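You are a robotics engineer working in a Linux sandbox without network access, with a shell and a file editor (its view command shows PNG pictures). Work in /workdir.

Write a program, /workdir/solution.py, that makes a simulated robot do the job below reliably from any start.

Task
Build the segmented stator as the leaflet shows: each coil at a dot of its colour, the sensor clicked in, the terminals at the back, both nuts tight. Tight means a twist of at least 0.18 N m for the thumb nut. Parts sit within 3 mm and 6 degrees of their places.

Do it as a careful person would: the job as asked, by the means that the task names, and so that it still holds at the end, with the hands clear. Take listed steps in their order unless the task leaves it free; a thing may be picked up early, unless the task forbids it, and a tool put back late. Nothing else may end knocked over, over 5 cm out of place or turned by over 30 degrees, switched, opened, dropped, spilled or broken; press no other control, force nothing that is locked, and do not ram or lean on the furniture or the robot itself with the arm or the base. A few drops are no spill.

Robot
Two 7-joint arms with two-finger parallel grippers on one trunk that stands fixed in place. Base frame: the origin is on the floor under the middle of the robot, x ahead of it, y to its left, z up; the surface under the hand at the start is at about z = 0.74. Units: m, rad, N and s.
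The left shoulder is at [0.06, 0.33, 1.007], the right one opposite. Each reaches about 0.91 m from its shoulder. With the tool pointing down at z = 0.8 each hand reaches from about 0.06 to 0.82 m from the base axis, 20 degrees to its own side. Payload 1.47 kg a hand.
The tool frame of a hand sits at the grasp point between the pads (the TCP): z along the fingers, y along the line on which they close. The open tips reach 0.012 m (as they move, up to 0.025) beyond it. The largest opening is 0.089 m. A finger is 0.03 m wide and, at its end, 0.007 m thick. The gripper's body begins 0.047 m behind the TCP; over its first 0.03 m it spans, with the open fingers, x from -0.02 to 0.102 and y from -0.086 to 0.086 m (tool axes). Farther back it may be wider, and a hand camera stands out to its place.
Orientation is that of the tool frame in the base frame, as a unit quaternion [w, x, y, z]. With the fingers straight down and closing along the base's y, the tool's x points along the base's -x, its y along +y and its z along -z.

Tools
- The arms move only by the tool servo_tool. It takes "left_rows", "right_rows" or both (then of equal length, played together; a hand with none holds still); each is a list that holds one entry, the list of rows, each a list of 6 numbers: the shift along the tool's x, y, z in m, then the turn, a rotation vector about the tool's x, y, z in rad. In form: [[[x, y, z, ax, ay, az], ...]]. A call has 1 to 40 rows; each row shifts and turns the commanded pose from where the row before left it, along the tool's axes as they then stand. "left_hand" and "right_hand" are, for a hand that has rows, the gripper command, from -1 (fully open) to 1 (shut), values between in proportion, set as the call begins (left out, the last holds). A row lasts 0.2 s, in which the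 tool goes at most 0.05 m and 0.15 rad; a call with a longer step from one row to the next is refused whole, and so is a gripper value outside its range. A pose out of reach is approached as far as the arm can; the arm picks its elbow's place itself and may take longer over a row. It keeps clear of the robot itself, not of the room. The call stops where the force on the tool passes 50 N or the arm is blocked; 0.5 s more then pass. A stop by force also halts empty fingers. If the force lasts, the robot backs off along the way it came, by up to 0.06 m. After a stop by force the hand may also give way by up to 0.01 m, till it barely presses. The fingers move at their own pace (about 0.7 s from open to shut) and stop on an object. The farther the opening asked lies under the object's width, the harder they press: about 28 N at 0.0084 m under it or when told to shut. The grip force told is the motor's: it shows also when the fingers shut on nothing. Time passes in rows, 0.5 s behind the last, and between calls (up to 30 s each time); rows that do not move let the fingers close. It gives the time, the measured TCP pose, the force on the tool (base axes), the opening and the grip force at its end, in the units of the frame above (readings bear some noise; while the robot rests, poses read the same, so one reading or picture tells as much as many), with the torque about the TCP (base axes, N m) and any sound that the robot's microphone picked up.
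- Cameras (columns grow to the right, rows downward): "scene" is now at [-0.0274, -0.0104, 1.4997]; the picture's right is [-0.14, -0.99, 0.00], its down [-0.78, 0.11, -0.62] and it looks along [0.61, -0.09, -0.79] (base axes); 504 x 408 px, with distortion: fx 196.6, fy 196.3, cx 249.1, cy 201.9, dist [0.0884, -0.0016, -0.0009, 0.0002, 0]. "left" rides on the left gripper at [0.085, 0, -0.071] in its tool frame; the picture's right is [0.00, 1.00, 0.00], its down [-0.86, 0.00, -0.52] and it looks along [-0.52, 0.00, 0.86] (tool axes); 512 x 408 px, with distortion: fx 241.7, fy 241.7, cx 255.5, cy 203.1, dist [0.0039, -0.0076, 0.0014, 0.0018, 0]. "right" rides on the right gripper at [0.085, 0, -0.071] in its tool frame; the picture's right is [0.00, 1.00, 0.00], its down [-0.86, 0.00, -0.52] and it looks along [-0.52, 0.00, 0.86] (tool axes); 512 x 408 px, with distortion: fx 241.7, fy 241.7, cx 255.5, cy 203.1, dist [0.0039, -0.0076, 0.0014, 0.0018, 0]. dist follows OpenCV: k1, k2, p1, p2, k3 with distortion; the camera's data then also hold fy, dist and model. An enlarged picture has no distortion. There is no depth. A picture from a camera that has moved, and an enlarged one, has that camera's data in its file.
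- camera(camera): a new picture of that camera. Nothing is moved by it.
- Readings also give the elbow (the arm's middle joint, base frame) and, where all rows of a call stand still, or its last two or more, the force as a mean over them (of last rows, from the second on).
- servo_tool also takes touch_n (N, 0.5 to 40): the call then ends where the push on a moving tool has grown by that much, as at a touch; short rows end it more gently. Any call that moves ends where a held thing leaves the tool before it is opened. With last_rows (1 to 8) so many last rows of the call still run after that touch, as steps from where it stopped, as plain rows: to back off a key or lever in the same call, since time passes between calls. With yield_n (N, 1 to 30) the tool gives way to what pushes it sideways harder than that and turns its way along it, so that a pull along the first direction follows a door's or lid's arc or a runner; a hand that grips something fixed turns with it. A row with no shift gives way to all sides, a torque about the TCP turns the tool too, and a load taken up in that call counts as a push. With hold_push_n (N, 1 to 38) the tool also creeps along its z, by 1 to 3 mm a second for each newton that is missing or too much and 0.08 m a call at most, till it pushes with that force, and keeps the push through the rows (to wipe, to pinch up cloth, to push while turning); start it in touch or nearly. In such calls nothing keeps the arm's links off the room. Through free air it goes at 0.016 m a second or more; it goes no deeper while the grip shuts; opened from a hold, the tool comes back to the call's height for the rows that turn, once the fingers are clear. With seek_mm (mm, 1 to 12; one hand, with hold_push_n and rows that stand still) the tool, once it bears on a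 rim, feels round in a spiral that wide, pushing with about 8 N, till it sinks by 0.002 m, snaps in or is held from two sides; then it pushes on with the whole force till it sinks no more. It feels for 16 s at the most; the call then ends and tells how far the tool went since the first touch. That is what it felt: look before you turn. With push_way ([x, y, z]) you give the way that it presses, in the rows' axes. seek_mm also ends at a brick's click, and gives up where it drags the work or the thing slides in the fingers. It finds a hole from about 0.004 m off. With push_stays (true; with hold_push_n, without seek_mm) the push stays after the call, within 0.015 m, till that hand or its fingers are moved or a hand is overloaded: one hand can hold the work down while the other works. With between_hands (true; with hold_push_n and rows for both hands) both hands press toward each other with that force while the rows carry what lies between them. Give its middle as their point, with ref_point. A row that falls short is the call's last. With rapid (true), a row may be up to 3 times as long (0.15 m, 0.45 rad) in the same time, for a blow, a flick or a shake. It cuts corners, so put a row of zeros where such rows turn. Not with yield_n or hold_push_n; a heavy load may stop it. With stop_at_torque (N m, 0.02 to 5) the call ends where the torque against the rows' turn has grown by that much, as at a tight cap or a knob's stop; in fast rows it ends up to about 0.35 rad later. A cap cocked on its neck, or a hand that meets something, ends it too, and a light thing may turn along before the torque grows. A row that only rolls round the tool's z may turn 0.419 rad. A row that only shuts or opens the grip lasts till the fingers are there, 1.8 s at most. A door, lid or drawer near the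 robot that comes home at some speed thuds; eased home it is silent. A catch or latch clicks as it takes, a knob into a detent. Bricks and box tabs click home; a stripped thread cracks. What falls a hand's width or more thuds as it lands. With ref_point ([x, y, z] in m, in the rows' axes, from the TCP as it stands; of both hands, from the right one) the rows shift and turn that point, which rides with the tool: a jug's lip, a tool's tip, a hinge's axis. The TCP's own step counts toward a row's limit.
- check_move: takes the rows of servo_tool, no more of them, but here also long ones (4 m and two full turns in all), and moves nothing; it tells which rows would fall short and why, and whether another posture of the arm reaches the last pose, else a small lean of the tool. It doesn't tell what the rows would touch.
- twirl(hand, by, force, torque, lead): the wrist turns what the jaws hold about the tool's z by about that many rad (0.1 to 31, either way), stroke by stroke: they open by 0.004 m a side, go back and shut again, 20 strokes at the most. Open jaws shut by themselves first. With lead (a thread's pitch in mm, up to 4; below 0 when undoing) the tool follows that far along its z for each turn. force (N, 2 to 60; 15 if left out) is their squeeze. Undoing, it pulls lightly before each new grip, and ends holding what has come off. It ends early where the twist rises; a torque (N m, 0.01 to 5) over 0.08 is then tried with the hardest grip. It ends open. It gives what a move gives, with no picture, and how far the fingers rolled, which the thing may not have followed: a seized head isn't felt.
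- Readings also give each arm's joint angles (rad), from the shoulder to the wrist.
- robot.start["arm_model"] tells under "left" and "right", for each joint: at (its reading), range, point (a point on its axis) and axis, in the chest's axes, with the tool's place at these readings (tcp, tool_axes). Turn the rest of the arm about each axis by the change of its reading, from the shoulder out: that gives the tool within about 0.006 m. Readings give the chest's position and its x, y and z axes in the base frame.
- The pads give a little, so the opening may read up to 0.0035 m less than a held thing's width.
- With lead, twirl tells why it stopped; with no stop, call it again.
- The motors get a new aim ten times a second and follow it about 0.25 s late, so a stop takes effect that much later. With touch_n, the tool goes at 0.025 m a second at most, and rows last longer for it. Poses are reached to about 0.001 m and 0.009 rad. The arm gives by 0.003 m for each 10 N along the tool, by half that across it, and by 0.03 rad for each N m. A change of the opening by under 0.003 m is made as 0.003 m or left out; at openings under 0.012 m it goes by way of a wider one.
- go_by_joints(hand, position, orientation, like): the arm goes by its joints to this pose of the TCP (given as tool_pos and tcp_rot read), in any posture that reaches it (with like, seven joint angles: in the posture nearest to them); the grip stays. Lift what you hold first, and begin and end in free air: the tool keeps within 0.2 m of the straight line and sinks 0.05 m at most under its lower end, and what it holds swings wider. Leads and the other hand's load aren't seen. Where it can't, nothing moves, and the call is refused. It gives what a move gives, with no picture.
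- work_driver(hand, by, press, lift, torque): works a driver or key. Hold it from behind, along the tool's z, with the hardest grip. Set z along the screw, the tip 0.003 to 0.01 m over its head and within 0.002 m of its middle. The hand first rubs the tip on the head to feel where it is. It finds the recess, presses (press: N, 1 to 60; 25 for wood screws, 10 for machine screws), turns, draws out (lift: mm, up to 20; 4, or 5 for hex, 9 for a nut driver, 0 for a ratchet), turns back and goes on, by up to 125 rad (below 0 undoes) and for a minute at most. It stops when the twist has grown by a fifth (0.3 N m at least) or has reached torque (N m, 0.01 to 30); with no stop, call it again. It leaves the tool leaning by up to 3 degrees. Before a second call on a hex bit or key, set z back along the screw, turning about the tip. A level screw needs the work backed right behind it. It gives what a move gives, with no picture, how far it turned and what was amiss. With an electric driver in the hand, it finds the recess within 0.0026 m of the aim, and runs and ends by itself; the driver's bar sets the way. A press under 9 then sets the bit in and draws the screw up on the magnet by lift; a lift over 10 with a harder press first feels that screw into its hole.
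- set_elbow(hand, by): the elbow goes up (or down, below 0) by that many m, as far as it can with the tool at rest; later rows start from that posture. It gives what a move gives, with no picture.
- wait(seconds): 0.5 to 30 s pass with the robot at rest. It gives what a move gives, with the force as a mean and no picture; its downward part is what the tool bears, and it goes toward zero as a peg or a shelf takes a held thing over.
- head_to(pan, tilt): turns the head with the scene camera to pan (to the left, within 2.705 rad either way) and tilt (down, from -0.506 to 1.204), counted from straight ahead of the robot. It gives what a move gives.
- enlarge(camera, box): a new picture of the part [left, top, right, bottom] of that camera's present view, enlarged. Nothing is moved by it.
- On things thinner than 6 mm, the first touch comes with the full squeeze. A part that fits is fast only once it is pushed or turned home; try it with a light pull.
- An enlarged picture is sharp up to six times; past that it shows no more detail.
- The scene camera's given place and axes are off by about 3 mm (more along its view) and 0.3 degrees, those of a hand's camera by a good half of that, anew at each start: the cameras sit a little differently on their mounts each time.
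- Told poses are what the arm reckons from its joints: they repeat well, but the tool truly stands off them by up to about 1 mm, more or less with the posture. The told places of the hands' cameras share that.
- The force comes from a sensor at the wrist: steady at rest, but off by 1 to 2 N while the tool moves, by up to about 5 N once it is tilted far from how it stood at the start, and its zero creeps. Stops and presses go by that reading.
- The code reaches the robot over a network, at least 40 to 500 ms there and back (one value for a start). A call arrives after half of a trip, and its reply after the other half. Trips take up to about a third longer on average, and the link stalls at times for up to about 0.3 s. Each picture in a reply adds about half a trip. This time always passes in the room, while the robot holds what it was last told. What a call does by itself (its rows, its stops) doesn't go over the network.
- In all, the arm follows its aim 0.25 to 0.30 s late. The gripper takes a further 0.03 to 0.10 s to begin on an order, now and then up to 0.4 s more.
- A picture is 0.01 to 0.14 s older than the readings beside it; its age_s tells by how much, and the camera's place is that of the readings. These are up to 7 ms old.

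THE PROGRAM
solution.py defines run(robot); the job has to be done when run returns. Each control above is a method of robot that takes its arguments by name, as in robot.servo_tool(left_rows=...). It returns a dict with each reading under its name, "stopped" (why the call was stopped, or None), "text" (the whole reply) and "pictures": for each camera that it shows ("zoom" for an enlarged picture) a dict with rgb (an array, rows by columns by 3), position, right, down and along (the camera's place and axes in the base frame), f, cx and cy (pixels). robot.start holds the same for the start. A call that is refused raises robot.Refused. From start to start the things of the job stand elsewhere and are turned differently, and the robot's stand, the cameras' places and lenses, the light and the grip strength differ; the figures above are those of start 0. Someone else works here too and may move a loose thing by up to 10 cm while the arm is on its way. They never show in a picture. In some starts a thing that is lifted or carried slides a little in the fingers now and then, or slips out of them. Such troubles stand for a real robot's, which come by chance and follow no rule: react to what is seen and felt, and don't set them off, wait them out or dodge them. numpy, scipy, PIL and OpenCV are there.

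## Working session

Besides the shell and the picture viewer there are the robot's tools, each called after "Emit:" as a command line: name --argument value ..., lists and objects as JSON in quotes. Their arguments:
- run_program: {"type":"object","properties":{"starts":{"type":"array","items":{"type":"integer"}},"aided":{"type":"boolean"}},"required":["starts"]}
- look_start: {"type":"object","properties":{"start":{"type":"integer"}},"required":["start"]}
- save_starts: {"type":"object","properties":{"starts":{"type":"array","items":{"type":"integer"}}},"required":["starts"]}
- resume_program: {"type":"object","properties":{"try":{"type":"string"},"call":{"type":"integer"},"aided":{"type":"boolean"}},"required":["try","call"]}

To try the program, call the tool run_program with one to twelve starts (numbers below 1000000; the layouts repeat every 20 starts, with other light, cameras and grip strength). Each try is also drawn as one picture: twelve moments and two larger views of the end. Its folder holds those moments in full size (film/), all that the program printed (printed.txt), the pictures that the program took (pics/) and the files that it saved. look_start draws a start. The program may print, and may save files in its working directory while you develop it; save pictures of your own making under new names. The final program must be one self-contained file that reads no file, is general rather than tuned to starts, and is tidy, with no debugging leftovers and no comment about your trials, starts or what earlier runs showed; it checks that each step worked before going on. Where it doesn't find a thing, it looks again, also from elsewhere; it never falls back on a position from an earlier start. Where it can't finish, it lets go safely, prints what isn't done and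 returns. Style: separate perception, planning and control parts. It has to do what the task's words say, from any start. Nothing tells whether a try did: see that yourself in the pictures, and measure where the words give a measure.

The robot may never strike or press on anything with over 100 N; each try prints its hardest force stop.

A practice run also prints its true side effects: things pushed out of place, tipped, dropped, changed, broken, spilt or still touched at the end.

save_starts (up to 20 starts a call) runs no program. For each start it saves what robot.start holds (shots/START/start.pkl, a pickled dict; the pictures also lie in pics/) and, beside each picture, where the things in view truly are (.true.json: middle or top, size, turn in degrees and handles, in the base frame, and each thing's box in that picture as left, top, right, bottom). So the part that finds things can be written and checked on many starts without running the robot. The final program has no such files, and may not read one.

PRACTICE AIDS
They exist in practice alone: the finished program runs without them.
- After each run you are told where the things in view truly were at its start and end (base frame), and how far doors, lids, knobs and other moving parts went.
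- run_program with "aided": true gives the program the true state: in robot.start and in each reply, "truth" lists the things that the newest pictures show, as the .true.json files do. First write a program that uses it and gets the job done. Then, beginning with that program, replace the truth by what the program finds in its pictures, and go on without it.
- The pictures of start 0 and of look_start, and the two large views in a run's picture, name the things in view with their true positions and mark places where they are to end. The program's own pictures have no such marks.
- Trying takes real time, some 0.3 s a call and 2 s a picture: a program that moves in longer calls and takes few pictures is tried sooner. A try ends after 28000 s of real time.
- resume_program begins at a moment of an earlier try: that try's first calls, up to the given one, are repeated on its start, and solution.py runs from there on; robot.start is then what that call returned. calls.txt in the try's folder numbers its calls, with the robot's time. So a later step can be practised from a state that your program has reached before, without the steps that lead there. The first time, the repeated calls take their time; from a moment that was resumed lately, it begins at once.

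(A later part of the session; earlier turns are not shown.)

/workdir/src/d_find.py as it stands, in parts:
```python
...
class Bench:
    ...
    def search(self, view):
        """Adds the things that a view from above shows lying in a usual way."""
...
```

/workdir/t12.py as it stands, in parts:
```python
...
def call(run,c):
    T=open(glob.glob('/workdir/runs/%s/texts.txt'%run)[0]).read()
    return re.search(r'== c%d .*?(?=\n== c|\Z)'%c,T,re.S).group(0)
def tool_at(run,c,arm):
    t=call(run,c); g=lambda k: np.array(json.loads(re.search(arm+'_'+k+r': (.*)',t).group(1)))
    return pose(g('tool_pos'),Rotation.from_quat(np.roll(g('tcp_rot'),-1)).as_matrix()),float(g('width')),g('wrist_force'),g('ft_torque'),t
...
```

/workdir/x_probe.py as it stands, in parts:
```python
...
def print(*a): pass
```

```bash
cd /workdir && cat src/c_view.py src/e_kin.py; cat devtail.py; cat sm.py; cat t12.py
```

```text
# =============================================================================
# Perception: pictures, and the poses of things in them
# =============================================================================

# Weights of red, green and blue that make each paint stand out from the bench.
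PAINTS = {"red": (1.0, -1.8, 0.8), "yellow": (-0.2, 1.0, -1.0), "blue": (-1.0, 0.0, 1.0),
          "green": (-1.0, 1.1, -0.1), "brass": (1.3, 0.0, -1.7), "black": (-0.4, -0.4, -0.4)}
# Each paint's hue and how far that strays, in degrees, and its least saturation.
HUES = {"red": (357, 13, 0.4), "yellow": (48, 12, 0.5), "blue": (222, 25, 0.45), "green": (135, 30, 0.35), "brass": (38, 12, 0.42)}
TABLE_COLOUR = np.array([168.0, 156.0, 130.0])


def painted(rgb, paint):
    """Which of some colours are a paint."""
    hue, saturation, value = np.moveaxis(cv2.cvtColor(np.atleast_3d(np.float32(rgb)), cv2.COLOR_RGB2HSV), -1, 0)
    if paint == "black":
        return (value < 95) & (saturation < 0.35)
    if paint == "grey":
        return (value >= 95) & (saturation < 0.16)
    middle, spread, palest = HUES[paint]
    return (np.abs(wrap((hue - middle) * DEG)) < spread * DEG) & (saturation > palest) & (value > 40)


def hidden_by(solids, eye, points, margin=0.0):
    """Which points have a solid, grown by a margin, between them and the eye."""
    hidden = np.zeros(len(points), bool)
    rays = eye - points
    for planes in solids:
        heights = points @ planes[:, :3].T + planes[:, 3] - margin
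        slopes = rays @ planes[:, :3].T
        crossings = -heights / np.where(np.abs(slopes) < 1e-12, 1e-12, slopes)
        enter = np.where(slopes < 0, crossings, 0).max(axis=1)
        leave = np.where(slopes >= 0, crossings, 1).min(axis=1)
        hidden |= (enter < leave) & (leave > 0)
    return hidden


def sample(image, pixels):
    """An image's values at pixels, which OpenCV wants in rows of a limited length."""
    count = pixels.size // 2
    rows = np.zeros((count // 256 + 1, 256, 2), np.float32)
    rows.reshape(-1, 2)[:count] = pixels.reshape(-1, 2)
    values = cv2.remap(image, rows, None, cv2.INTER_LINEAR, borderMode=cv2.BORDER_REPLICATE)
    return values.reshape((-1,) + image.shape[2:])[:count].reshape(pixels.shape[:-1] + image.shape[2:])


@dataclass
class Map:
    """A picture laid onto a plane: colours, places and which cells are seen. Rows run along the plane's x."""
    rgb: np.ndarray
    places: np.ndarray
    seen: np.ndarray
    step: float

    def peaks(self, score, least, spacing):
        """The places and scores of a score's summits, the highest first."""
        score = np.where(self.seen, score, 0)
        summits = (score > least) & (score == ndimage.maximum_filter(score, int(spacing / self.step)))
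        order = np.argsort(-score[summits])
        return list(zip(self.places[summits][order], score[summits][order]))

    def filtered(self, image, points, weights=1.0):
        """For each cell, the weighted mean of an image at points around it."""
        cells = np.round(points[:, :2] / self.step).astype(int)
        reach = np.abs(cells).max()
        kernel = np.zeros((2 * reach + 1, 2 * reach + 1), np.float32)
        np.add.at(kernel, tuple((cells + reach).T), weights / len(points))
        return cv2.filter2D(np.float32(image * self.seen), -1, kernel, borderType=cv2.BORDER_CONSTANT)


class View:
    """An enlarged picture of a hand's camera. `screens` are the solids that hide a part of it, the hand's at first."""

    def __init__(self, picture, mount, width, correction=np.eye(4), gains=1.0):
        self.raw = np.asarray(picture["rgb"], np.float32)
        self.focal = picture["f"]
        self.middle = np.array([picture["cx"], picture["cy"]])
        self.size = np.array(self.raw.shape[1::-1])
        self.told = camera_pose(picture)
        self.tool = self.told @ inv(mount)
        self.screens = [planes @ inv(self.tool) for planes in hand_shape(round(width, 4)).solids[:-2]]
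        self.correct(correction, gains)

    def correct(self, correction, gains):
        self.rgb = (self.raw * gains).astype(np.float32)
        self.camera = self.told @ correction
        self.eye = self.camera[:3, 3]
        self.fields = {}

    def project(self, points, camera=None):
        camera = self.camera if camera is None else camera
        local = (points - camera[:3, 3]) @ camera[:3, :3]
        return self.middle + self.focal * local[..., :2] / np.maximum(local[..., 2:], 0.005)

    def on_level(self, pixels, z):
        """Where the rays of pixels meet a height."""
        pixels = np.asarray(pixels, float)
        rays = np.concatenate([(pixels - self.middle) / self.focal, np.ones_like(pixels[..., :1])], -1) @ self.camera[:3, :3].T
        return self.eye + rays * (z - self.eye[2]) / np.minimum(rays[..., 2:], -1e-3)

    def pixel_size(self, point):
        return (point - self.eye) @ self.camera[:3, 2] / self.focal

    def shows(self, points, margin=1.5 * MM):
        points = np.atleast_2d(points)
        pixels = self.project(points)
        inside = np.all((pixels > 3) & (pixels < self.size - 4), axis=1)
        return inside & ~hidden_by(self.screens, self.eye, points, margin)

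    def colours(self, points):
        return sample(self.field("colour"), self.project(points))

    def field(self, paint):
        """The picture as the strength of a paint, or in colour for a thing without one."""
        if paint not in self.fields:
            image = self.rgb @ np.float32(PAINTS[paint]) if paint in PAINTS else self.rgb
            self.fields[paint] = cv2.GaussianBlur(image, (0, 0), 0.8)
        return self.fields[paint]

    def mask(self, paint):
        """The picture as 1 where it shows a paint, and as a little under 0 elsewhere."""
        if ("mask", paint) not in self.fields:
            self.fields["mask", paint] = np.where(painted(self.field("colour"), paint), 1.0, -0.6).astype(np.float32)
        return self.fields["mask", paint]

    def ahead(self, z):
        """The level pose at a height that the view is aimed at."""
        return level(self.on_level(self.middle, z))

    def map(self, plane, half=0.39, step=1.5 * MM):
        span = np.arange(-round(half / step), round(half / step) + 1) * step
        places = carry(plane, lattice(span, span, [0])).reshape(len(span), len(span), 3)
        coarse = places[::4, ::4]
        seen = self.shows(coarse.reshape(-1, 3), 3 * MM).reshape(coarse.shape[:2])
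        seen = ndimage.binary_erosion(seen, border_value=1).repeat(4, 0).repeat(4, 1)[:len(span), :len(span)]
        return Map(self.colours(places), places, seen, step)


def camera_pose(picture):
    axes = np.array([picture["right"], picture["down"], picture["along"]], float).T
    return pose(picture["position"], Rotation.from_matrix(axes).as_matrix())


def outline(view, shape, frame, creases=False):
    """The edge points of a thing at a pose that a view shows.

    Gives their places in the thing's frame, their pixels and the picture's
    way out of the thing at each.
    """
    eye = carry(inv(frame), view.eye)
    edges = shape.edges
    facing = np.einsum("nij,nj->ni", edges[:, 6:].reshape(-1, 2, 3), eye - edges[:, :3]) > 0
    keep = facing[:, 0] != facing[:, 1]
    if creases:
        keep |= facing[:, 0] & (np.sum(edges[:, 6:9] * edges[:, 9:], axis=1) < 0.5)
    edges = edges[keep & (norm(np.cross(edges[:, 3:6], unit(eye - edges[:, :3])), axis=1) > 0.3)]
    out = unit(edges[:, 6:9] + edges[:, 9:])
    places = carry(frame, edges[:, :3])
    seen = ~hidden_by(shape.solids, eye, edges[:, :3] + 0.3 * MM * out) & view.shows(places, 1.0 * MM)
    edges, out, places = edges[seen], out[seen], places[seen]
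    pixels = view.project(places)
    ways = unit(view.project(carry(frame, edges[:, :3] + 0.1 * MM * edges[:, 3:6])) - pixels)
    across = ways[:, ::-1] * (1, -1)
    outward = view.project(carry(frame, edges[:, :3] + 0.1 * MM * out)) - pixels
    across *= np.where(np.sum(across * outward, axis=1) < 0, -1, 1)[:, None]
    return edges[:, :3], pixels, across


def find_edges(view, paint, pixels, across, reach):
    """For each edge point, how far out the likeliest edge lies (pixels) and how sharp it is."""
    offsets = np.arange(-np.ceil(reach) - 2, np.ceil(reach) + 2.1, 0.5)
    along = across[:, ::-1] * (1, -1)
    lines = pixels[:, None] + across[:, None] * offsets[None, :, None]
    image = view.field(paint)
    profile = sum(sample(image, lines + side * along[:, None]) for side in (-1.5, 0, 1.5)) / 3
    drop = profile[:, :-4] - profile[:, 4:]
    drop = drop if paint in PAINTS else norm(drop, axis=-1)
    offsets = offsets[2:-2]
    peak = (drop[:, 1:-1] >= drop[:, :-2]) & (drop[:, 1:-1] > drop[:, 2:])
    liking = np.sqrt(np.maximum(drop[:, 1:-1], 0)) * peak * np.exp(-0.5 * (offsets[1:-1] / (0.6 * reach)) ** 2)
    best, rows = liking.argmax(axis=1) + 1, np.arange(len(drop))
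    before, at, after = drop[rows, best - 1], drop[rows, best], drop[rows, best + 1]
    between = np.clip(0.5 * (before - after) / np.minimum(before - 2 * at + after, -1e-6), -0.5, 0.5)
    return offsets[best] + 0.5 * between, np.where(liking.max(axis=1) > 0, at, 0)


@dataclass
class Fit:
    """A pose, and the share of the outline that the pictures bear out."""
    frame: np.ndarray
    support: float = 0.0


def refine(views, shape, paint, frame, slack, reach=3 * MM):
    """Draws a pose onto the edges in the views.

    `slack` is how far the pose may be off: along the base's three axes, then
    round them. All views but the last may slip a little, as the arm's reckoning does.
    """
    start, faint = frame, 5.0
    slack = np.r_[slack, np.full(2 * len(views) - 2, 0.3 * MM), 1e-6, 1e-6]
    slips = np.zeros((len(views), 2))
    fit = Fit(frame)
    for narrowing in (1.0, 1.0, 0.7, 0.5, 0.35, 0.25, 0.15, 0.1, 0.1):
        jacobians, gaps, weights, agreeing = [], [], [], []
        for number, view in enumerate(views):
            places, pixels, across = outline(view, shape, frame, paint not in PAINTS)
            if len(places) < 8:
                continue
            size = view.pixel_size(frame[:3, 3])
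            span = max(2.5, narrowing * reach / size, 2 * shape.roughness / size)
            gap, sharpness = find_edges(view, paint, pixels + slips[number] / size, across, span)
            arms = places @ frame[:3, :3].T
            jacobian = np.zeros((len(places), len(slack)))
            for column, move in enumerate([*np.eye(3), *(np.cross(axis, arms) for axis in np.eye(3))]):
                jacobian[:, column] = np.sum((view.project(arms + frame[:3, 3] + 1e-5 * move) - pixels) * across, axis=1) / 1e-5
            jacobian[:, 6 + 2 * number:8 + 2 * number] = across / size
            jacobians.append(jacobian)
            gaps.append(gap)
            weights.append(np.clip((sharpness - faint) / (3 * faint), 0, 1) / (1 + (gap / (0.35 * span)) ** 2) ** 2)
            agreeing.append((sharpness > faint) & (np.abs(gap) < max(1.0, shape.roughness / size)))
        if not gaps:
            return Fit(frame)
        jacobian, gap, weight = np.vstack(jacobians), np.concatenate(gaps), 0.3 * np.concatenate(weights)
        drift = np.r_[frame[:3, 3] - start[:3, 3], turn_of(frame @ inv(start)), slips.ravel()]
        step = np.linalg.solve(jacobian.T * weight @ jacobian + np.diag(slack ** -2.0),
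                               jacobian.T @ (weight * gap) - drift / slack ** 2)
        frame = pose(frame[:3, 3] + step[:3], spin(*step[3:6])[:3, :3] @ frame[:3, :3])
        slips += step[6:].reshape(-1, 2)
        fit = Fit(frame, min(np.concatenate(agreeing).mean(), agreeing[-1].mean() + 0.1))
    return fit


# =============================================================================
# Planning: reach, room for the hand, grasps and places to put things down
# =============================================================================

class Kinematics:
    """One arm's joints, from the model that the robot gives at the start; `barred` are poses that it did not get to."""

    def __init__(self, start, name):
        model = start["arm_model"][name]
        chest = pose(start["chest position"], np.array(start["chest axes"], float).T)
        self.rest = np.array(model["at"])
        self.low, self.high = np.array(model["range"]).T
        self.points = carry(chest, model["point"])
        self.axes = unit(np.array(model["axis"]) @ chest[:3, :3].T)
        axes = Rotation.from_matrix(np.array(model["tool_axes"]).T).as_matrix()
        self.tool = chest @ pose(model["tcp"], axes)
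        self.shoulder = self.points[0]
        self.other_shoulder = carry(chest, start["arm_model"]["left" if name == "right" else "right"]["point"][0])
        self.solved, self.barred = {}, []

    def chain(self, joints):
        """The tool's pose, and each joint's point and axis."""
        frame, points, axes = np.eye(4), [], []
        for point, axis, change in zip(self.points, self.axes, joints - self.rest):
            points.append(carry(frame, point))
            axes.append(frame[:3, :3] @ axis)
            turn = cv2.Rodrigues(axis * change)[0]
            frame = frame @ pose(point - turn @ point, turn)
        return frame @ self.tool, np.array(points), np.array(axes)

    def solve(self, target):
        """Joints for a pose with the elbow up, or None if it is out of reach."""
        key = np.rint(target * 1e4).astype(int).tobytes()
        if key not in self.solved:
            self.solved[key] = self.iterate(target)
        return self.solved[key]

    def iterate(self, target):
        offset = target[:3, 3] - 0.2 * target[:3, 2] - self.shoulder
        if norm(offset) > 0.78:
            return None
        azimuth = np.arctan2(offset[1], offset[0]) * self.axes[0, 2]
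        joints = np.array([azimuth, 0.2, 0.0, 1.9, 0.0, 1.0, 0.0])
        roll = (inv(self.chain(joints)[0]) @ target)
        joints[6] = yaw_of(roll) * np.sign(self.axes[6] @ self.tool[:3, 2])
        free = [0, 1, 3, 4, 5, 6]
        for _ in range(40):
            tool, points, axes = self.chain(joints)
            error = np.r_[target[:3, 3] - tool[:3, 3], 0.3 * turn_of(target @ inv(tool))]
            if norm(error) < 2e-4:
                break
            jacobian = np.c_[np.cross(axes, tool[:3, 3] - points), 0.3 * axes].T[:, free]
            step = np.linalg.solve(jacobian.T @ jacobian + 2e-5 * np.eye(6), jacobian.T @ error)
            joints[free] += step * min(1.0, 0.5 / np.abs(step).max())
        else:
            return None
        joints[6] = wrap(joints[6])
        return joints if self.leeway(joints) > 0.03 else None

    def leeway(self, joints):
        """How far the joints are from their stops, and the elbow from being stretched."""
        return min((joints - self.low).min(), ((self.high - joints) * (1, 1, 1, 2.5, 1, 1, 1)).min(), (joints[3] - 0.3) / 3)

    def stretched(self, target):
        return norm(target[:3, 3] - 0.3 * target[:3, 2] - self.shoulder) > 0.715

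    def keeps_clear(self, target):
        """Whether the hand and the wrist at a pose keep off the two arms' columns and off the poses that are barred."""
        hand, wrist = carry(target, hand_shape(0.06).corners * (1, 1, 0.7))[:, :2], carry(target, -0.25 * UP)[:2]
        return (norm(hand - self.other_shoulder[:2], axis=1).min() > 0.135 and norm(wrist - self.other_shoulder[:2]) > 0.2
                and norm(hand - self.shoulder[:2], axis=1).min() > 0.09
                and not any(apart(target, each) < 0.03 and norm(target[:3, :3] - each[:3, :3]) < 0.35 for each in self.barred))

    def reaches(self, *targets, leeway=0.15):
        return all(self.keeps_clear(each) and self.solve(each) is not None and self.leeway(self.solve(each)) > leeway for each in targets)

    @staticmethod
    def nearest_yaws(tool):
        """Yaws for a hand that points down, from that of a pose outward."""
        yaw = np.arctan2(-tool[0, 1], tool[1, 1])
        return yaw + np.array(sorted(np.arange(-150, 181, 30), key=abs)) * DEG

    def way_between(self, start, end):
        """Poses along a swing of the joints between two poses, at an evenly changing height."""
        first, last = self.solve(start), self.solve(end)
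        if first is None or last is None:
            return [end]
        length = max(norm(end[:3, 3] - start[:3, 3]) / 0.032, np.abs(last - first)[[0, 4, 5, 6]].max() / 0.12)
        count = int(length) + 2
        steps = np.minimum(1, np.minimum(np.arange(1, count + 1), np.arange(count, 0, -1)) / 2)
        poses = []
        for share in (np.cumsum(steps) / steps.sum())[:-1]:
            frame = self.chain(first + share * (last - first))[0]
            frame[2, 3] = start[2, 3] + share * (end[2, 3] - start[2, 3])
            poses.append(frame)
        return poses + [end]


# ---- DEV ONLY
ALL_KINDS = [*RINGS.values(), *COILS.values(), SENSOR, NUT]
import pickle as _pickle, os as _os, time as _time
_LOG=open('log.txt','a') if '/runs/' in _os.getcwd() else None
_STATE={'clock':0,'views':0,'calls':0}
def _fmt(x):
    if isinstance(x,np.ndarray) and x.shape==(4,4): return '<%s y%.1f t%.1f>'%((x[:3,3]*1000).round(1).tolist(),yaw_of(x)/DEG,tilt_of(x)/DEG)
    if isinstance(x,np.ndarray): return str(x.astype(float).round(4 if x.size==3 and np.abs(x).max()<1 and x[-1]>0.7 else 2).tolist())
    if isinstance(x,(float,np.floating)): return '%.4f'%x if 0.7<x<0.9 else '%.2f'%x
    return str(x)
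def log(*a):
    if a[0]=='TROUBLE' and _LOG: save_state(_STATE['b'],'t%d'%_STATE['calls'],False)
    if a[0]=='STEP':
        _STATE['b']=a[2]
        if _LOG: save_state(a[2],a[1].replace(' ','_'))
        return
    line='[%.0f c%d v%d] '%(_STATE['clock'],_STATE['calls'],_STATE['views']-1)+' '.join(_fmt(x) for x in a)
    if _LOG: _LOG.write(line+'\n'); _LOG.flush()
    else: print(line)
_call=Link.call
def _logged_call(self,control,**kw):
    try: r=_call(self,control,**kw)
    finally: _STATE['calls']+=1
    _STATE['clock']=r.get('clock',_STATE['clock'])
    if control=='enlarge': _STATE['pic']=r['pictures']['zoom']
    if _LOG:
        with open('texts.txt','a') as f: f.write('== c%d %s %s\n%s\n'%(_STATE['calls'],control,{k:(v if 'rows' not in k else len(v[0])) for k,v in kw.items()},r['text']))
    return r
Link.call=_logged_call
_look=Arm.look
def _logged_look(self,*a,**kw):
    v=_look(self,*a,**kw)
    if _LOG:
        h=self.held
        _pickle.dump(dict(pic=_STATE['pic'],mount=self.mount,width=self.width,correction=self.correction,gains=self.gains,arm=self.name,housing=self.housing,held=h and (h.kind.name,h.in_tool,h.width)),open('v%d.pkl'%_STATE['views'],'wb'))
    _STATE['views']+=1
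    return v
Arm.look=_logged_look
def save_state(b,name,say=True):
    be=b.bench
    _pickle.dump(dict(calls=_STATE['calls'],arm=b.arm.name,arms={n:dict(correction=a.correction,gains=a.gains,housing=a.housing,aim=a.aim,mount=a.mount,lens={k:v for k,v in a.lens.items()},kin=dict(a.kinematics.__dict__,solved={})) for n,a in b.arms.items()},
        housing=be.housing,dots=be.dots,seated=[(k.name,f) for k,f in be.seated],things=[(t.kind.name,t.frame,t.support) for t in be.things],vacated=[(t.kind.name,t.frame,t.support) for t in be.vacated],post=be.post,misses=be.misses,nuts=b.nuts,bare=be.bare),open('state_%s.pkl'%name,'wb'))
    if say: log('STATE',name)
def load_state(robot,path):
    d=_pickle.load(open(path,'rb')); K={k.name:k for k in ALL_KINDS}
    b=Builder.__new__(Builder); b.link=Link(robot); b.arms={}
    for n,x in d['arms'].items():
        a=Arm.__new__(Arm); a.link=b.link; a.name=n; a.held=None; k=Kinematics.__new__(Kinematics); k.solved={}; k.barred=[]; k.__dict__.update(x.pop('kin')); k.other_shoulder=k.shoulder*(1,-1,1); a.kinematics=k; a.__dict__.update(x); b.arms[n]=a
    be=b.bench=Bench(); be.housing=d['housing']; be.dots=d['dots']; be.seated=[(K[n],f) for n,f in d['seated']]; be.things=[Thing(K[n],be.settled(K[n],f),s) for n,f,s in d["things"]]; be.post=d['post']; be.misses=d.get('misses',[]); be.vacated=[Thing(K[n],f,s) for n,f,s in d.get('vacated',[])]; be.bare=d['bare']
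    b.planner=Planner(be,{n:a.kinematics for n,a in b.arms.items()}); b.arm=b.arms[d['arm']]; b.lost_at=None; b.nuts=d.get('nuts',{}); _STATE['calls']=d['calls']
    return b
import sys,re,glob,numpy as np
for run in sys.argv[1:]:
  for d in sorted(glob.glob('/workdir/runs/%s*'%run)):
    try: L=open(d+'/log.txt').read().splitlines()
    except FileNotFoundError: continue
    print('==',d.split('/')[-1],L[-1][:22]); step=''; nputs=0; out=[]
    for l in L:
        h,_,t=l.partition('] '); w=t.split()
        if not w or not h.startswith('['): continue
        n=[float(x) for x in re.findall(r'-?\d+\.?\d*',t)]
        if w[0]=='STATE':
            if nputs>1: print('  ',step,'puts',nputs)
            step=w[1]; nputs=0
        elif w[0]=='put': nputs+=1
        elif w[0] in('TROUBLE','found','DROP','FAILED'): print('  ',h+']',step,t[:150])
        elif w[0]=='cal' and n[-1]!=None and float(re.search(r'\] (\S+) \[\d+,',t).group(1))>0.3: print('  ',t[:200])
        elif w[0]=='held' and (n[0]<0.55 or max(map(abs,n[1:4]))>2.2 or max(map(abs,n[4:7]))>2.5): print('  ',h+']',step,t.split(' [')[0],n[1:8])
        elif w[0]=='seen' and float(t.split('> ')[1].split()[0])<0.62: print('  ',h+']',step,t[:110])
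        elif w[0]=='seated' and (n[0]<0.55 or max(map(abs,n[1:4]))>2): print('  ',h+']',t[:110])
        elif w[0]=='press' and abs(n[0])>0.9: print('  ',h+']',step,t[:60])
        elif w[0]=='nut': out.append(t[4:])
    if nputs>1: print('  ',step,'puts',nputs)
    if out: print('   nuts:',' | '.join(out))
    T=open(d+'/texts.txt').read(); print('   heard:',re.findall(r'heard: (.*)',T))
from dev import *
import re
def call(run,c):
    T=open(glob.glob('/workdir/runs/%s/texts.txt'%run)[0]).read()
    return re.search(r'== c%d .*?(?=\n== c|\Z)'%c,T,re.S).group(0)
def tool_at(run,c,arm):
    t=call(run,c); g=lambda k: np.array(json.loads(re.search(arm+'_'+k+r': (.*)',t).group(1)))
    return pose(g('tool_pos'),Rotation.from_quat(np.roll(g('tcp_rot'),-1)).as_matrix()),float(g('width')),g('wrist_force'),g('ft_torque'),t
if __name__=='__main__':
  for run,c in (('024_start102',205),('024_start102',464),('024_start102',482),('024_start111',176),('024_start111',184),('024_start111',192)):
    f,w,F,T,t=tool_at(run,c,'left'); cs=hand_shape(round(w,4)).corners; p=carry(f,cs); i=np.argsort(p[:,2])
    print(run,c,t.splitlines()[0][:100]); print('  ',[l for l in t.splitlines() if 'stop' in l.lower()])
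    print('  tcp',(f[:3,3]*1000).round(1),'z',f[:3,2].round(2),'x',f[:3,0].round(2),'F',F,'T',T)
    print('  low',[((cs[j]*1000).round().tolist(),round((p[j,2]-0.74)*1000,1)) for j in i[:3]],'cam',round((p[-8:,2].min()-0.74)*1000,1),'up in tool',f[2,:3].round(3))
```

```bash
cd /workdir && ls runs | tail -30; ls runs/030_start409 | head -30; grep -n "grip" runs/030_start409/log.txt | awk '{print}' | cut -c1-170 | head -60
```

```text
025_start208
025_start212
026_start300
026_start303
026_start304
026_start305
026_start307
026_start310
026_start312
026_start314
027_start102
027_start111
028_start102
028_start109
028_start116
029_start113
029_start115
029_start118
030_start402
030_start408
030_start409
030_start411
030_start413
030_start415
030_start416
030_start417
030_start418
030_start419
035_start408
035_start417
calls.txt
film
film.png
log.txt
pics
printed.txt
solution.py
state_black_ring.pkl
state_blue_coil_in_slot_2.pkl
state_blue_coil_in_slot_3.pkl
state_blue_coil_in_slot_8.pkl
state_blue_coil_in_slot_9.pkl
state_blue_ring.pkl
state_checking_the_right_nut.pkl
state_grey_ring.pkl
state_left_thumb_nut.pkl
state_red_coil_in_slot_10.pkl
state_red_coil_in_slot_11.pkl
state_red_coil_in_slot_4.pkl
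state_red_coil_in_slot_5.pkl
state_red_ring.pkl
state_right_thumb_nut.pkl
state_sensor.pkl
state_t122.pkl
state_t323.pkl
state_t428.pkl
state_t492.pkl
state_t512.pkl
state_t553.pkl
state_t621.pkl
25:[138 c66 v24] grip red coil left 0.60 0.60 left -0.01 width 24.00 [0.3, -0.1, 0.5] [0.83, -0.03, -0.04, 2.59, 0.0, 0.59, 2.52]
43:[310 c110 v42] grip red coil left 12.00 12.73 left 0.98 width 19.50 [0.0, -0.4, 0.3] [0.63, 0.22, -0.03, 2.36, 0.42, 0.81, 0.49]
59:[427 c148 v55] grip red coil left 6.83 7.25 left 0.7748 width 52.00 [-0.2, -0.3, -0.3] [0.96, 0.63, -0.0, 1.78, -0.43, 1.21, -0.52]
67:[477 c168 v58] grip red coil left 5.47 5.47 left 0.24 width 24.80 [0.3, 0.0, 0.2] [0.72, 0.04, 0.13, 2.7, -1.99, 0.37, -0.95]
71:[507 c184 v61] grip red coil left 0.60 0.60 left -0.27 width 24.00 [0.3, -0.3, 0.2] [1.29, 0.66, -0.09, 1.58, 0.07, 0.9, 1.17]
78:[540 c204 v64] grip red coil left 0.00 1.25 left -0.16 width 24.00 [0.0, -0.1, 0.2] [0.7, -0.14, -0.03, 2.71, -0.0, 0.57, 2.37]
85:[578 c224 v67] grip red coil left 0.60 0.60 left 0.31 width 24.00 [0.1, -0.2, 0.1] [0.55, -0.26, -0.05, 2.83, -0.03, 0.58, 2.17]
92:[612 c244 v70] grip red coil left 0.00 1.25 left -0.40 width 24.00 [0.3, -0.2, 0.3] [0.3, -0.35, 0.05, 2.91, 0.03, 0.59, 1.91]
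100:[649 c264 v73] grip yellow coil left 12.00 13.52 left 0.62 width 20.00 [0.4, -0.5, 0.5] [0.52, 0.36, 0.01, 2.14, 0.33, 0.9, 0.44]
105:[684 c282 v76] grip yellow coil left 0.00 0.00 left 0.23 width 24.00 [0.0, -0.5, 0.4] [1.21, 0.67, -0.0, 1.56, 0.0, 0.91, 1.2]
112:[719 c302 v79] grip yellow coil left 0.00 1.25 left 0.27 width 24.00 [0.1, -0.3, 0.1] [0.62, -0.0, -0.04, 2.55, 0.0, 0.59, 2.22]
119:[756 c322 v82] grip yellow coil left 0.00 1.25 left -0.36 width 24.00 [0.0, -0.1, -0.1] [0.4, -0.09, 0.04, 2.66, 0.0, 0.58, 2.03]
128:[824 c349 v92] grip yellow coil left 0.00 1.25 left 0.05 width 24.00 [0.0, -0.6, 0.3] [0.26, -0.08, 0.18, 2.64, 0.03, 0.58, 2.08]
135:[859 c369 v95] grip yellow coil left 0.00 1.25 left -0.59 width 24.00 [0.5, -0.3, 0.5] [0.29, -0.16, -0.0, 2.73, 0.01, 0.57, 1.82]
145:[902 c390 v98] grip blue coil left 6.00 6.00 left 1.36 width 52.50 [-1.8, -0.5, 5.5] [0.39, 0.55, 0.07, 1.85, 0.26, 1.01, 2.05]
149:[931 c407 v101] grip blue coil left 0.00 1.25 left -0.60 width 24.00 [0.4, -0.5, 0.6] [0.48, 0.13, 0.03, 2.39, -0.0, 0.62, -1.04]
157:[972 c427 v104] grip blue coil left 8.21 8.84 left 0.17 width 52.00 [0.3, -1.4, 0.7] [0.86, 1.22, 0.23, 0.81, 0.36, 1.55, 0.89]
164:[1063 c455 v114] grip blue coil left 7.58 9.14 left 0.04 width 52.00 [0.4, -1.0, 1.0] [0.87, 1.23, 0.23, 0.77, 0.36, 1.58, 0.89]
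169:[1118 c471 v117] grip blue coil left 6.70 6.70 left -0.87 width 24.80 [-0.2, -0.2, -0.4] [1.32, 0.81, -0.19, 1.47, -0.3, 0.97, -0.69]
181:[1156 c491 v120] grip blue coil left 0.60 1.85 left -2.13 width 24.00 [0.3, -0.6, 0.3] [0.27, 0.07, 0.12, 2.47, -0.01, 0.6, 1.94]
194:[1186 c511 v123] grip blue coil left 0.60 1.85 left -2.07 width 24.00 [-0.3, -0.3, 0.1] [0.43, 0.69, 0.13, 1.53, -0.1, 0.92, 2.16]
201:[1212 c528 v126] grip blue coil left 0.60 1.85 left -0.17 width 24.00 [0.1, -0.1, 0.6] [0.46, 0.69, 0.1, 1.53, -0.07, 0.92, 2.15]
214:[1260 c552 v129] grip blue coil left 0.00 1.25 left -2.68 width 24.00 [-0.2, -0.5, 0.4] [1.12, 0.98, 0.25, 1.04, -0.23, 1.13, 2.4]
219:[1330 c582 v139] grip blue coil left 0.00 1.25 left -0.28 width 24.00 [0.2, -0.8, -0.3] [1.25, 0.96, 0.01, 1.05, -0.0, 1.13, 2.31]
226:[1365 c602 v142] grip blue coil left 0.60 1.85 left 0.15 width 24.00 [0.2, -0.6, 0.2] [0.22, 0.01, 0.04, 2.54, 0.01, 0.6, 1.74]
242:[1462 c652 v157] grip sensor left 1.00 2.58 left 0.07 width 13.50 [0.1, -0.5, 0.8] [0.98, 0.3, -0.05, 2.45, 1.8, 0.66, -2.59]
249:[1506 c675 v160] grip black ring left 0.00 0.12 left 0.04 width 20.50 [0.2, -0.4, 0.2] [1.16, 1.17, 0.0, 0.75, 0.01, 1.22, -0.22]
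258:[1557 c703 v166] grip red ring right 0.00 0.13 left 1.06 width 20.50 [-0.5, 0.8, 2.1] [-0.68, 0.04, 0.12, 2.65, 0.26, 0.41, 0.23]
267:[1605 c729 v172] grip yellow ring right 0.00 1.26 left -0.68 width 20.50 [-0.2, 1.0, 1.4] [-0.24, 0.58, 0.05, 1.8, -0.01, 0.92, 0.33]
278:[1671 c764 v180] grip blue ring right 0.00 2.37 left 0.37 width 20.50 [-0.3, 0.4, 1.4] [-0.44, 0.83, 0.01, 1.38, 0.06, 1.04, -2.03]
288:[1734 c797 v190] grip grey ring right 0.00 0.00 left 0.04 width 20.50 [-0.1, 0.5, 1.7] [0.69, 1.14, 0.04, 0.81, -0.04, 1.2, -0.86]
301:[1783 c829 v195] grip grey ring right 0.00 0.00 left 0.64 width 20.50 [0.1, 0.5, 1.8] [0.69, 1.17, 0.04, 0.76, -0.04, 1.24, -0.87]
326:[1856 c879 v201] grip grey ring right 0.00 0.00 left 0.16 width 20.50 [0.2, 0.3, 3.3] [0.7, 1.07, -0.02, 0.94, 0.01, 1.18, -0.4]
333:[1889 c897 v205] grip thumb nut right 0.00 0.00 left 0.00 width 26.00 [0.0, 0.9, 1.7] [0.7, 0.11, -0.05, 2.58, 0.03, 0.45, -2.5]
344:[2047 c917 v210] grip thumb nut right 1.00 1.00 left 0.57 width 25.30 [-0.3, 0.8, 2.2] [1.01, 0.26, 0.37, 2.49, -1.2, 0.96, -0.5]
```

```bash
cd /workdir && cat > t26.py <<'E'
from t12 import *
run='030_start409'
for c in (486,487,488,489,490,491,492, 508,509,510,511, 549,550,551,552):
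    t=call(run,c); print(t.splitlines()[0][:130]); 
    try:
        f,w,F,T,t=tool_at(run,c,'left'); print('    ',(f[:3,3]*1000).round(1),round(w*1000,1),F,re.search(r'left_joint angles: (.*)',t).group(1),re.search(r'left_elbow: (.*)',t).group(1),[l[:150] for l in t.splitlines() if 'stop' in l.lower() or 'short' in l.lower()])
    except Exception as e: print(e)
E
python t26.py; sed -n 176,222p runs/030_start409/log.txt | cut -c1-200
```

```text
== c486 enlarge {'camera': 'left', 'box': [191, 119, 319, 222]}
'NoneType' object has no attribute 'group'
== c487 servo_tool {'left_rows': 2, 'left_hand': 0.23423423423423417}
     [436.  173.5 882.7] 34.0 [ 0.1 -0.4  0.4] [0.272, -0.089, 0.12, 2.4, 0.019, 0.831, 1.92] [0.0831, 0.317, 1.3031] []
== c488 servo_tool {'left_rows': 2}
     [436.  173.8 882.6] 34.0 [ 0.  -0.4  0.3] [0.272, -0.089, 0.119, 2.4, 0.019, 0.831, 1.92] [0.0831, 0.317, 1.3031] []
== c489 servo_tool {'left_rows': 2}
     [435.9 174.  828.6] 34.0 [-0.1 -0.7 -0.1] [0.269, 0.026, 0.124, 2.456, 0.0, 0.661, 1.934] [0.1161, 0.3081, 1.299] []
== c490 servo_tool {'left_rows': 5, 'touch_n': np.float64(4.000002563708876)}
     [435.7 173.8 809.7] 34.0 [ 0.3 -0.5  0.2] [0.271, 0.073, 0.122, 2.468, -0.01, 0.602, 1.943] [0.1289, 0.3038, 1.2951] []
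== c491 servo_tool {'left_rows': 1, 'left_hand': 1.0}
     [435.6 173.8 809.7] 24.0 [ 0.3 -0.6  0.3] [0.271, 0.073, 0.122, 2.468, -0.01, 0.602, 1.941] [0.1289, 0.3038, 1.2951] []
== c492 servo_tool {'left_rows': 4}
     [435.7 173.8 874.8] 24.0 [ 0.2 -0.7 -1.2] [0.267, -0.075, 0.124, 2.41, 0.017, 0.806, 1.922] [0.0869, 0.3159, 1.303] []
== c508 servo_tool {'left_rows': 2}
     [595.5  12.7 883.1] 34.5 [-0.1 -0.2  0.2] [0.442, 0.595, 0.122, 1.464, -0.073, 1.086, 2.145] [0.2451, 0.2361, 1.22] []
== c509 servo_tool {'left_rows': 2}
     [595.4  12.6 829.8] 34.5 [-0.2 -0.4  0.1] [0.449, 0.66, 0.112, 1.518, -0.079, 0.967, 2.149] [0.256, 0.2292, 1.207] []
== c510 servo_tool {'left_rows': 6, 'touch_n': np.float64(4.000002506604194)}
     [595.2  13.5 806.3] 34.5 [-0.2 -0.3 -0.2] [0.428, 0.693, 0.134, 1.536, -0.103, 0.92, 2.162] [0.2642, 0.229, 1.199] []
== c511 servo_tool {'left_rows': 1, 'left_hand': 1.0}
     [595.2  13.4 806.7] 24.0 [-0.3 -0.3  0.1] [0.428, 0.693, 0.134, 1.534, -0.103, 0.922, 2.162] [0.2642, 0.229, 1.199] []
== c549 servo_tool {'left_rows': 2}
     [ 275.7 -326.1  883.2] 34.0 [ 0.3 -0.2 -0.2] [1.126, 0.927, 0.264, 0.92, -0.22, 1.318, 2.386] [0.1619, 0.085, 1.1421] []
== c550 servo_tool {'left_rows': 2}
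     [ 276.3 -326.8  829.8] 34.0 [ 0.1 -0.4  0.6] [1.119, 0.958, 0.251, 1.019, -0.225, 1.182, 2.395] [0.1659, 0.0821, 1.134] []
== c551 servo_tool {'left_rows': 6, 'touch_n': np.float64(4.000007664687568)}
     [ 276.2 -326.6  805.7] 34.0 [ 0.  -0.4  0.1] [1.119, 0.984, 0.244, 1.044, -0.229, 1.133, 2.398] [0.167, 0.0799, 1.127] []
== c552 servo_tool {'left_rows': 1, 'left_hand': 1.0}
     [ 276.  -326.7  806.1] 24.0 [-0.2 -0.5  0.4] [1.119, 0.983, 0.246, 1.045, -0.229, 1.133, 2.398] [0.167, 0.0799, 1.127] []
[1146 c484 v119] late [0.61, -0.84, -1.83]
[1148 c485 v119] then [0.21, -0.64, -1.73]
[1148 c486 v120] seen blue coil <[435.7, 180.0, 769.8] y-1.9 t0.0> 0.8706 [-0.5142, 0.2608, 0.7192]
[1151 c487 v120] late [0.54, -0.55, -2.18]
[1152 c488 v120] then [0.54, -0.25, -2.28]
[1156 c491 v120] grip blue coil left 0.60 1.85 left -2.13 width 24.00 [0.3, -0.6, 0.3] [0.27, 0.07, 0.12, 2.47, -0.01, 0.6, 1.94]
[1158 c492 v120] TROUBLE the blue coil can't be put in place as it is held
[1161 c493 v120] late [0.22, -0.65, -1.84]
[1162 c494 v120] then [-0.08, -0.55, -1.54]
[1163 c496 v121] held 0.8592 [0.26, -0.02, 0.06] [-0.01, 0.02, -0.07] 24.00 [0.43, 0.66, 0.13, 1.52, -0.1, 0.96, 2.16]
[1167 c498 v121] put [0.0, 0.0] height 0.00 left 0.50 [-0.4, -0.3, 3.0] [0.09, -0.51]
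[1173 c501 v121] late [-0.12, -0.29, -1.66]
[1174 c502 v121] then [-0.02, -0.39, -1.56]
[1176 c504 v122] late [0.3, -0.1, -1.56]
[1177 c505 v122] then [0.1, -0.0, -1.66]
[1177 c506 v123] seen blue coil <[595.3, 19.3, 765.6] y-0.2 t0.0> 0.8750 [0.29, -0.73, -0.7]
[1181 c507 v123] late [0.26, -0.77, -1.88]
[1182 c508 v123] then [0.26, -0.57, -1.78]
[1186 c511 v123] grip blue coil left 0.60 1.85 left -2.07 width 24.00 [-0.3, -0.3, 0.1] [0.43, 0.69, 0.13, 1.53, -0.1, 0.92, 2.16]
[1188 c512 v123] TROUBLE the blue coil can't be put in place as it is held
[1190 c513 v123] late [0.25, -0.23, -1.64]
[1191 c514 v123] then [0.15, -0.33, -1.64]
[1192 c516 v124] held 0.8794 [0.28, 0.01, 0.43] [-0.02, -0.01, -0.05] 24.00 [0.44, 0.66, 0.13, 1.52, -0.09, 0.97, 2.15]
[1196 c518 v124] put [0.0, 0.0] height 0.00 left 0.38 [0.0, -0.1, 0.2] [0.25, -0.14]
[1204 c524 v126] seen blue coil <[595.1, 19.7, 765.9] y-0.2 t0.0> 0.8894 [0.13, -0.31, -0.4]
[1212 c528 v126] grip blue coil left 0.60 1.85 left -0.17 width 24.00 [0.1, -0.1, 0.6] [0.46, 0.69, 0.1, 1.53, -0.07, 0.92, 2.15]
[1225 c533 v127] held 0.8322 [0.0645, -0.1198, 0.7721] [0.04, -0.02, 0.09] 24.00 [0.0, 0.79, 1.02, 1.52, -0.7, 1.22, -2.26]
[1225 c533 v127] dots 7 [0.06, 0.17, -0.17] 0.03 0.05
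[1230 c535 v127] put [0.0, 0.0] height 9.00 left -0.49 [1.0, 2.2, -0.5] [0.14, -0.26]
[1235 c539 v127] press -0.20 [-0.1, -0.4, 0.8] []
[1235 c539 v127] STATE blue_coil_in_slot_8
[1248 c542 v127] late [0.95, -0.1, -2.06]
[1249 c543 v127] then [0.65, -0.2, -2.16]
[1251 c545 v128] late [1.4, -0.0, -1.86]
[1252 c546 v128] then [0.7, 0.2, -1.76]
[1252 c547 v129] seen blue coil <[275.2, -326.3, 766.0] y-30.4 t0.1> 0.8719 [0.16, -1.33, -0.28]
[1254 c548 v129] late [0.47, -0.02, -1.5]
[1255 c549 v129] then [0.57, 0.18, -1.7]
[1260 c552 v129] grip blue coil left 0.00 1.25 left -2.68 width 24.00 [-0.2, -0.5, 0.4] [1.12, 0.98, 0.25, 1.04, -0.23, 1.13, 2.4]
[1261 c553 v129] TROUBLE the blue coil has left the fingers
[1280 c563 v133] check black ring <[387.7, -319.5, 758.9] y175.3 t1.0> [0.8992, 0.7218, 0.7009]
[1300 c572 v137] found blue coil <[273.8, -325.9, 765.6] y-29.4 t0.1> 0.8595 [0.2809, -0.327, 0.7903]
[1323 c578 v139] seen blue coil <[273.5, -325.2, 766.0] y-29.3 t0.1> 0.8660 [-0.24, 0.75, -0.09]
[1330 c582 v139] grip blue coil left 0.00 1.25 left -0.28 width 24.00 [0.2, -0.8, -0.3] [1.25, 0.96, 0.01, 1.05, -0.0, 1.13, 2.31]
[1338 c586 v140] held 0.8239 [0.1517, -0.1442, 0.7259] [0.05, -0.03, -0.02] 24.00 [0.64, 0.6, 0.28, 1.46, -0.18, 1.11, 0.18]
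[1338 c586 v140] dots 4 [0.01, -0.11, -0.07] -0.01 0.04
[1342 c588 v140] put [0.0, 0.0] height 9.50 left -0.64 [0.4, -0.6, -1.5] [0.11, 0.01]
```

```bash
cd /workdir && sed -n 166,177p runs/030_start409/log.txt | cut -c1-200; cat > t26.py <<'E'
from t12 import *
run='030_start409'
for c in list(range(474,486))+list(range(535,543)):
    t=call(run,c); print(t.splitlines()[0][:130]); 
    try:
        f,w,F,T,t=tool_at(run,c,'left'); print('    ',(f[:3,3]*1000).round(1),round(w*1000,1),F,[l[:250] for l in t.splitlines() if 'stop' in l.lower() or 'short' in l.lower()])
    except Exception as e: print(e)
E
python t26.py; grep -h "then" runs/030*/log.txt | wc -l;  for d in runs/030*; do echo $d $(grep -c "then" $d/log.txt); done
```

```text
[1074 c461 v115] put [0.0, 0.0] height 4.00 left 0.10 [-0.1, 0.3, -1.4] [0.54, -0.69]
[1102 c467 v117] seen blue coil <[371.0, -203.1, 749.3] y-11.0 t90.0> 0.8623 [-3.97, 1.93, -0.79]
[1102 c467 v117] post <[413.5, -191.6, 764.3] y0.0 t0.0>
[1118 c471 v117] grip blue coil left 6.70 6.70 left -0.87 width 24.80 [-0.2, -0.2, -0.4] [1.32, 0.81, -0.19, 1.47, -0.3, 0.97, -0.69]
[1124 c473 v117] late [0.47, -0.87, -2.12]
[1125 c474 v117] then [0.47, -0.87, -1.62]
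[1126 c476 v118] held 0.8372 [0.0592, -0.4035, 0.7909] [-0.4929, -0.1245, 0.8377] 24.80 [0.56, 0.99, 0.53, 1.56, 1.19, 0.84, -2.34]
[1130 c478 v118] put [0.0, 0.0] height 0.00 left 0.64 [0.1, 0.2, 3.8] [0.46, -0.95]
[1143 c481 v118] late [-0.19, -0.16, -2.03]
[1144 c482 v118] then [0.11, -0.46, -1.83]
[1146 c484 v119] late [0.61, -0.84, -1.83]
[1148 c485 v119] then [0.21, -0.64, -1.73]
== c474 servo_tool {'left_rows': 2}
     [ 289.3 -308.2  844.4] 24.8 [-0.3 -0.9  0.1] []
== c475 servo_tool {'left_rows': 2}
     [ 289.8 -308.2  797.2] 24.8 [ 0.1 -0.9  0.1] []
== c476 enlarge {'camera': 'left', 'box': [180, 187, 333, 309]}
'NoneType' object has no attribute 'group'
== c477 servo_tool {'left_rows': 1}
     [ 289.5 -307.   787.4] 24.8 [-0.2 -1.2  0. ] []
== c478 servo_tool {'left_rows': 4, 'touch_n': np.float64(9.420835299180098)}
     [ 289.3 -307.3  776.1] 24.8 [0.1 0.2 3.8] []
== c479 servo_tool {'left_rows': 1, 'left_hand': 0.34684684684684686}
     [ 289.2 -307.3  776. ] 28.8 [ 0.  -0.8  1.2] []
== c480 servo_tool {'left_rows': 5}
     [ 288.6 -306.5  881. ] 28.8 [-0.3 -1.   1.4] []
== c481 servo_tool {'left_rows': 36, 'left_hand': 0.23423423423423417}
     [371.1 201.2 893.2] 34.0 [ 0.3 -0.7 -0.2] []
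== c482 servo_tool {'left_rows': 2}
     [371.4 200.9 893.4] 34.0 [ 0.3 -0.9 -0.1] []
== c483 enlarge {'camera': 'left', 'box': [272, 144, 392, 240]}
'NoneType' object has no attribute 'group'
== c484 servo_tool {'left_rows': 4, 'left_hand': 0.23423423423423417}
     [436.6 173.8 883.4] 34.0 [-0.1 -0.6  0.4] []
== c485 servo_tool {'left_rows': 2}
     [436.2 174.  883.5] 34.0 [ 0.  -0.6  0.3] []
== c535 servo_tool {'left_rows': 12, 'touch_n': np.float64(5.000078124509278)}
     [511.9 -73.4 829.6] 24.0 [ 1.   2.2 -0.5] []
== c536 servo_tool {'left_rows': 1, 'left_hand': 0.34684684684684686}
     [512.1 -74.  830. ] 29.3 [-0.3 -0.6  0.2] []
== c537 servo_tool {'left_rows': 1}
     [512.4 -73.6 851.6] 29.3 [ 0.3 -0.5  0.3] []
== c538 servo_tool {'left_rows': 3, 'left_hand': 1.0}
     [505.8 -72.8 847.1] 0.0 [ 0.2 -0.4 -0.3] []
== c539 servo_tool {'left_rows': 6, 'touch_n': np.float64(6.0)}
     [505.1 -73.3 828.5] 0.0 [-0.1 -0.4  0.8] ["stopped in row 6 (left hand): the force on the tool changed by as much as was asked; the commanded pose now lies on the row's line, as far along as the tool got"]
== c540 servo_tool {'left_rows': 3}
     [505.  -72.8 884.7] 0.0 [ 0.  -0.1 -0.2] []
== c541 servo_tool {'left_rows': 40, 'left_hand': 0.23423423423423417}
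     [ 272.  -251.3  891.9] 34.0 [ 0.  -0.1 -0.1] []
== c542 servo_tool {'left_rows': 3, 'left_hand': 0.23423423423423417}
     [ 254.1 -258.6  892.8] 34.0 [ 0.2 -0.5  0. ] []
29
runs/030_start402 1
runs/030_start408 0
runs/030_start409 16
runs/030_start411 1
runs/030_start413 3
runs/030_start415 0
runs/030_start416 2
runs/030_start417 2
runs/030_start418 1
runs/030_start419 3
```

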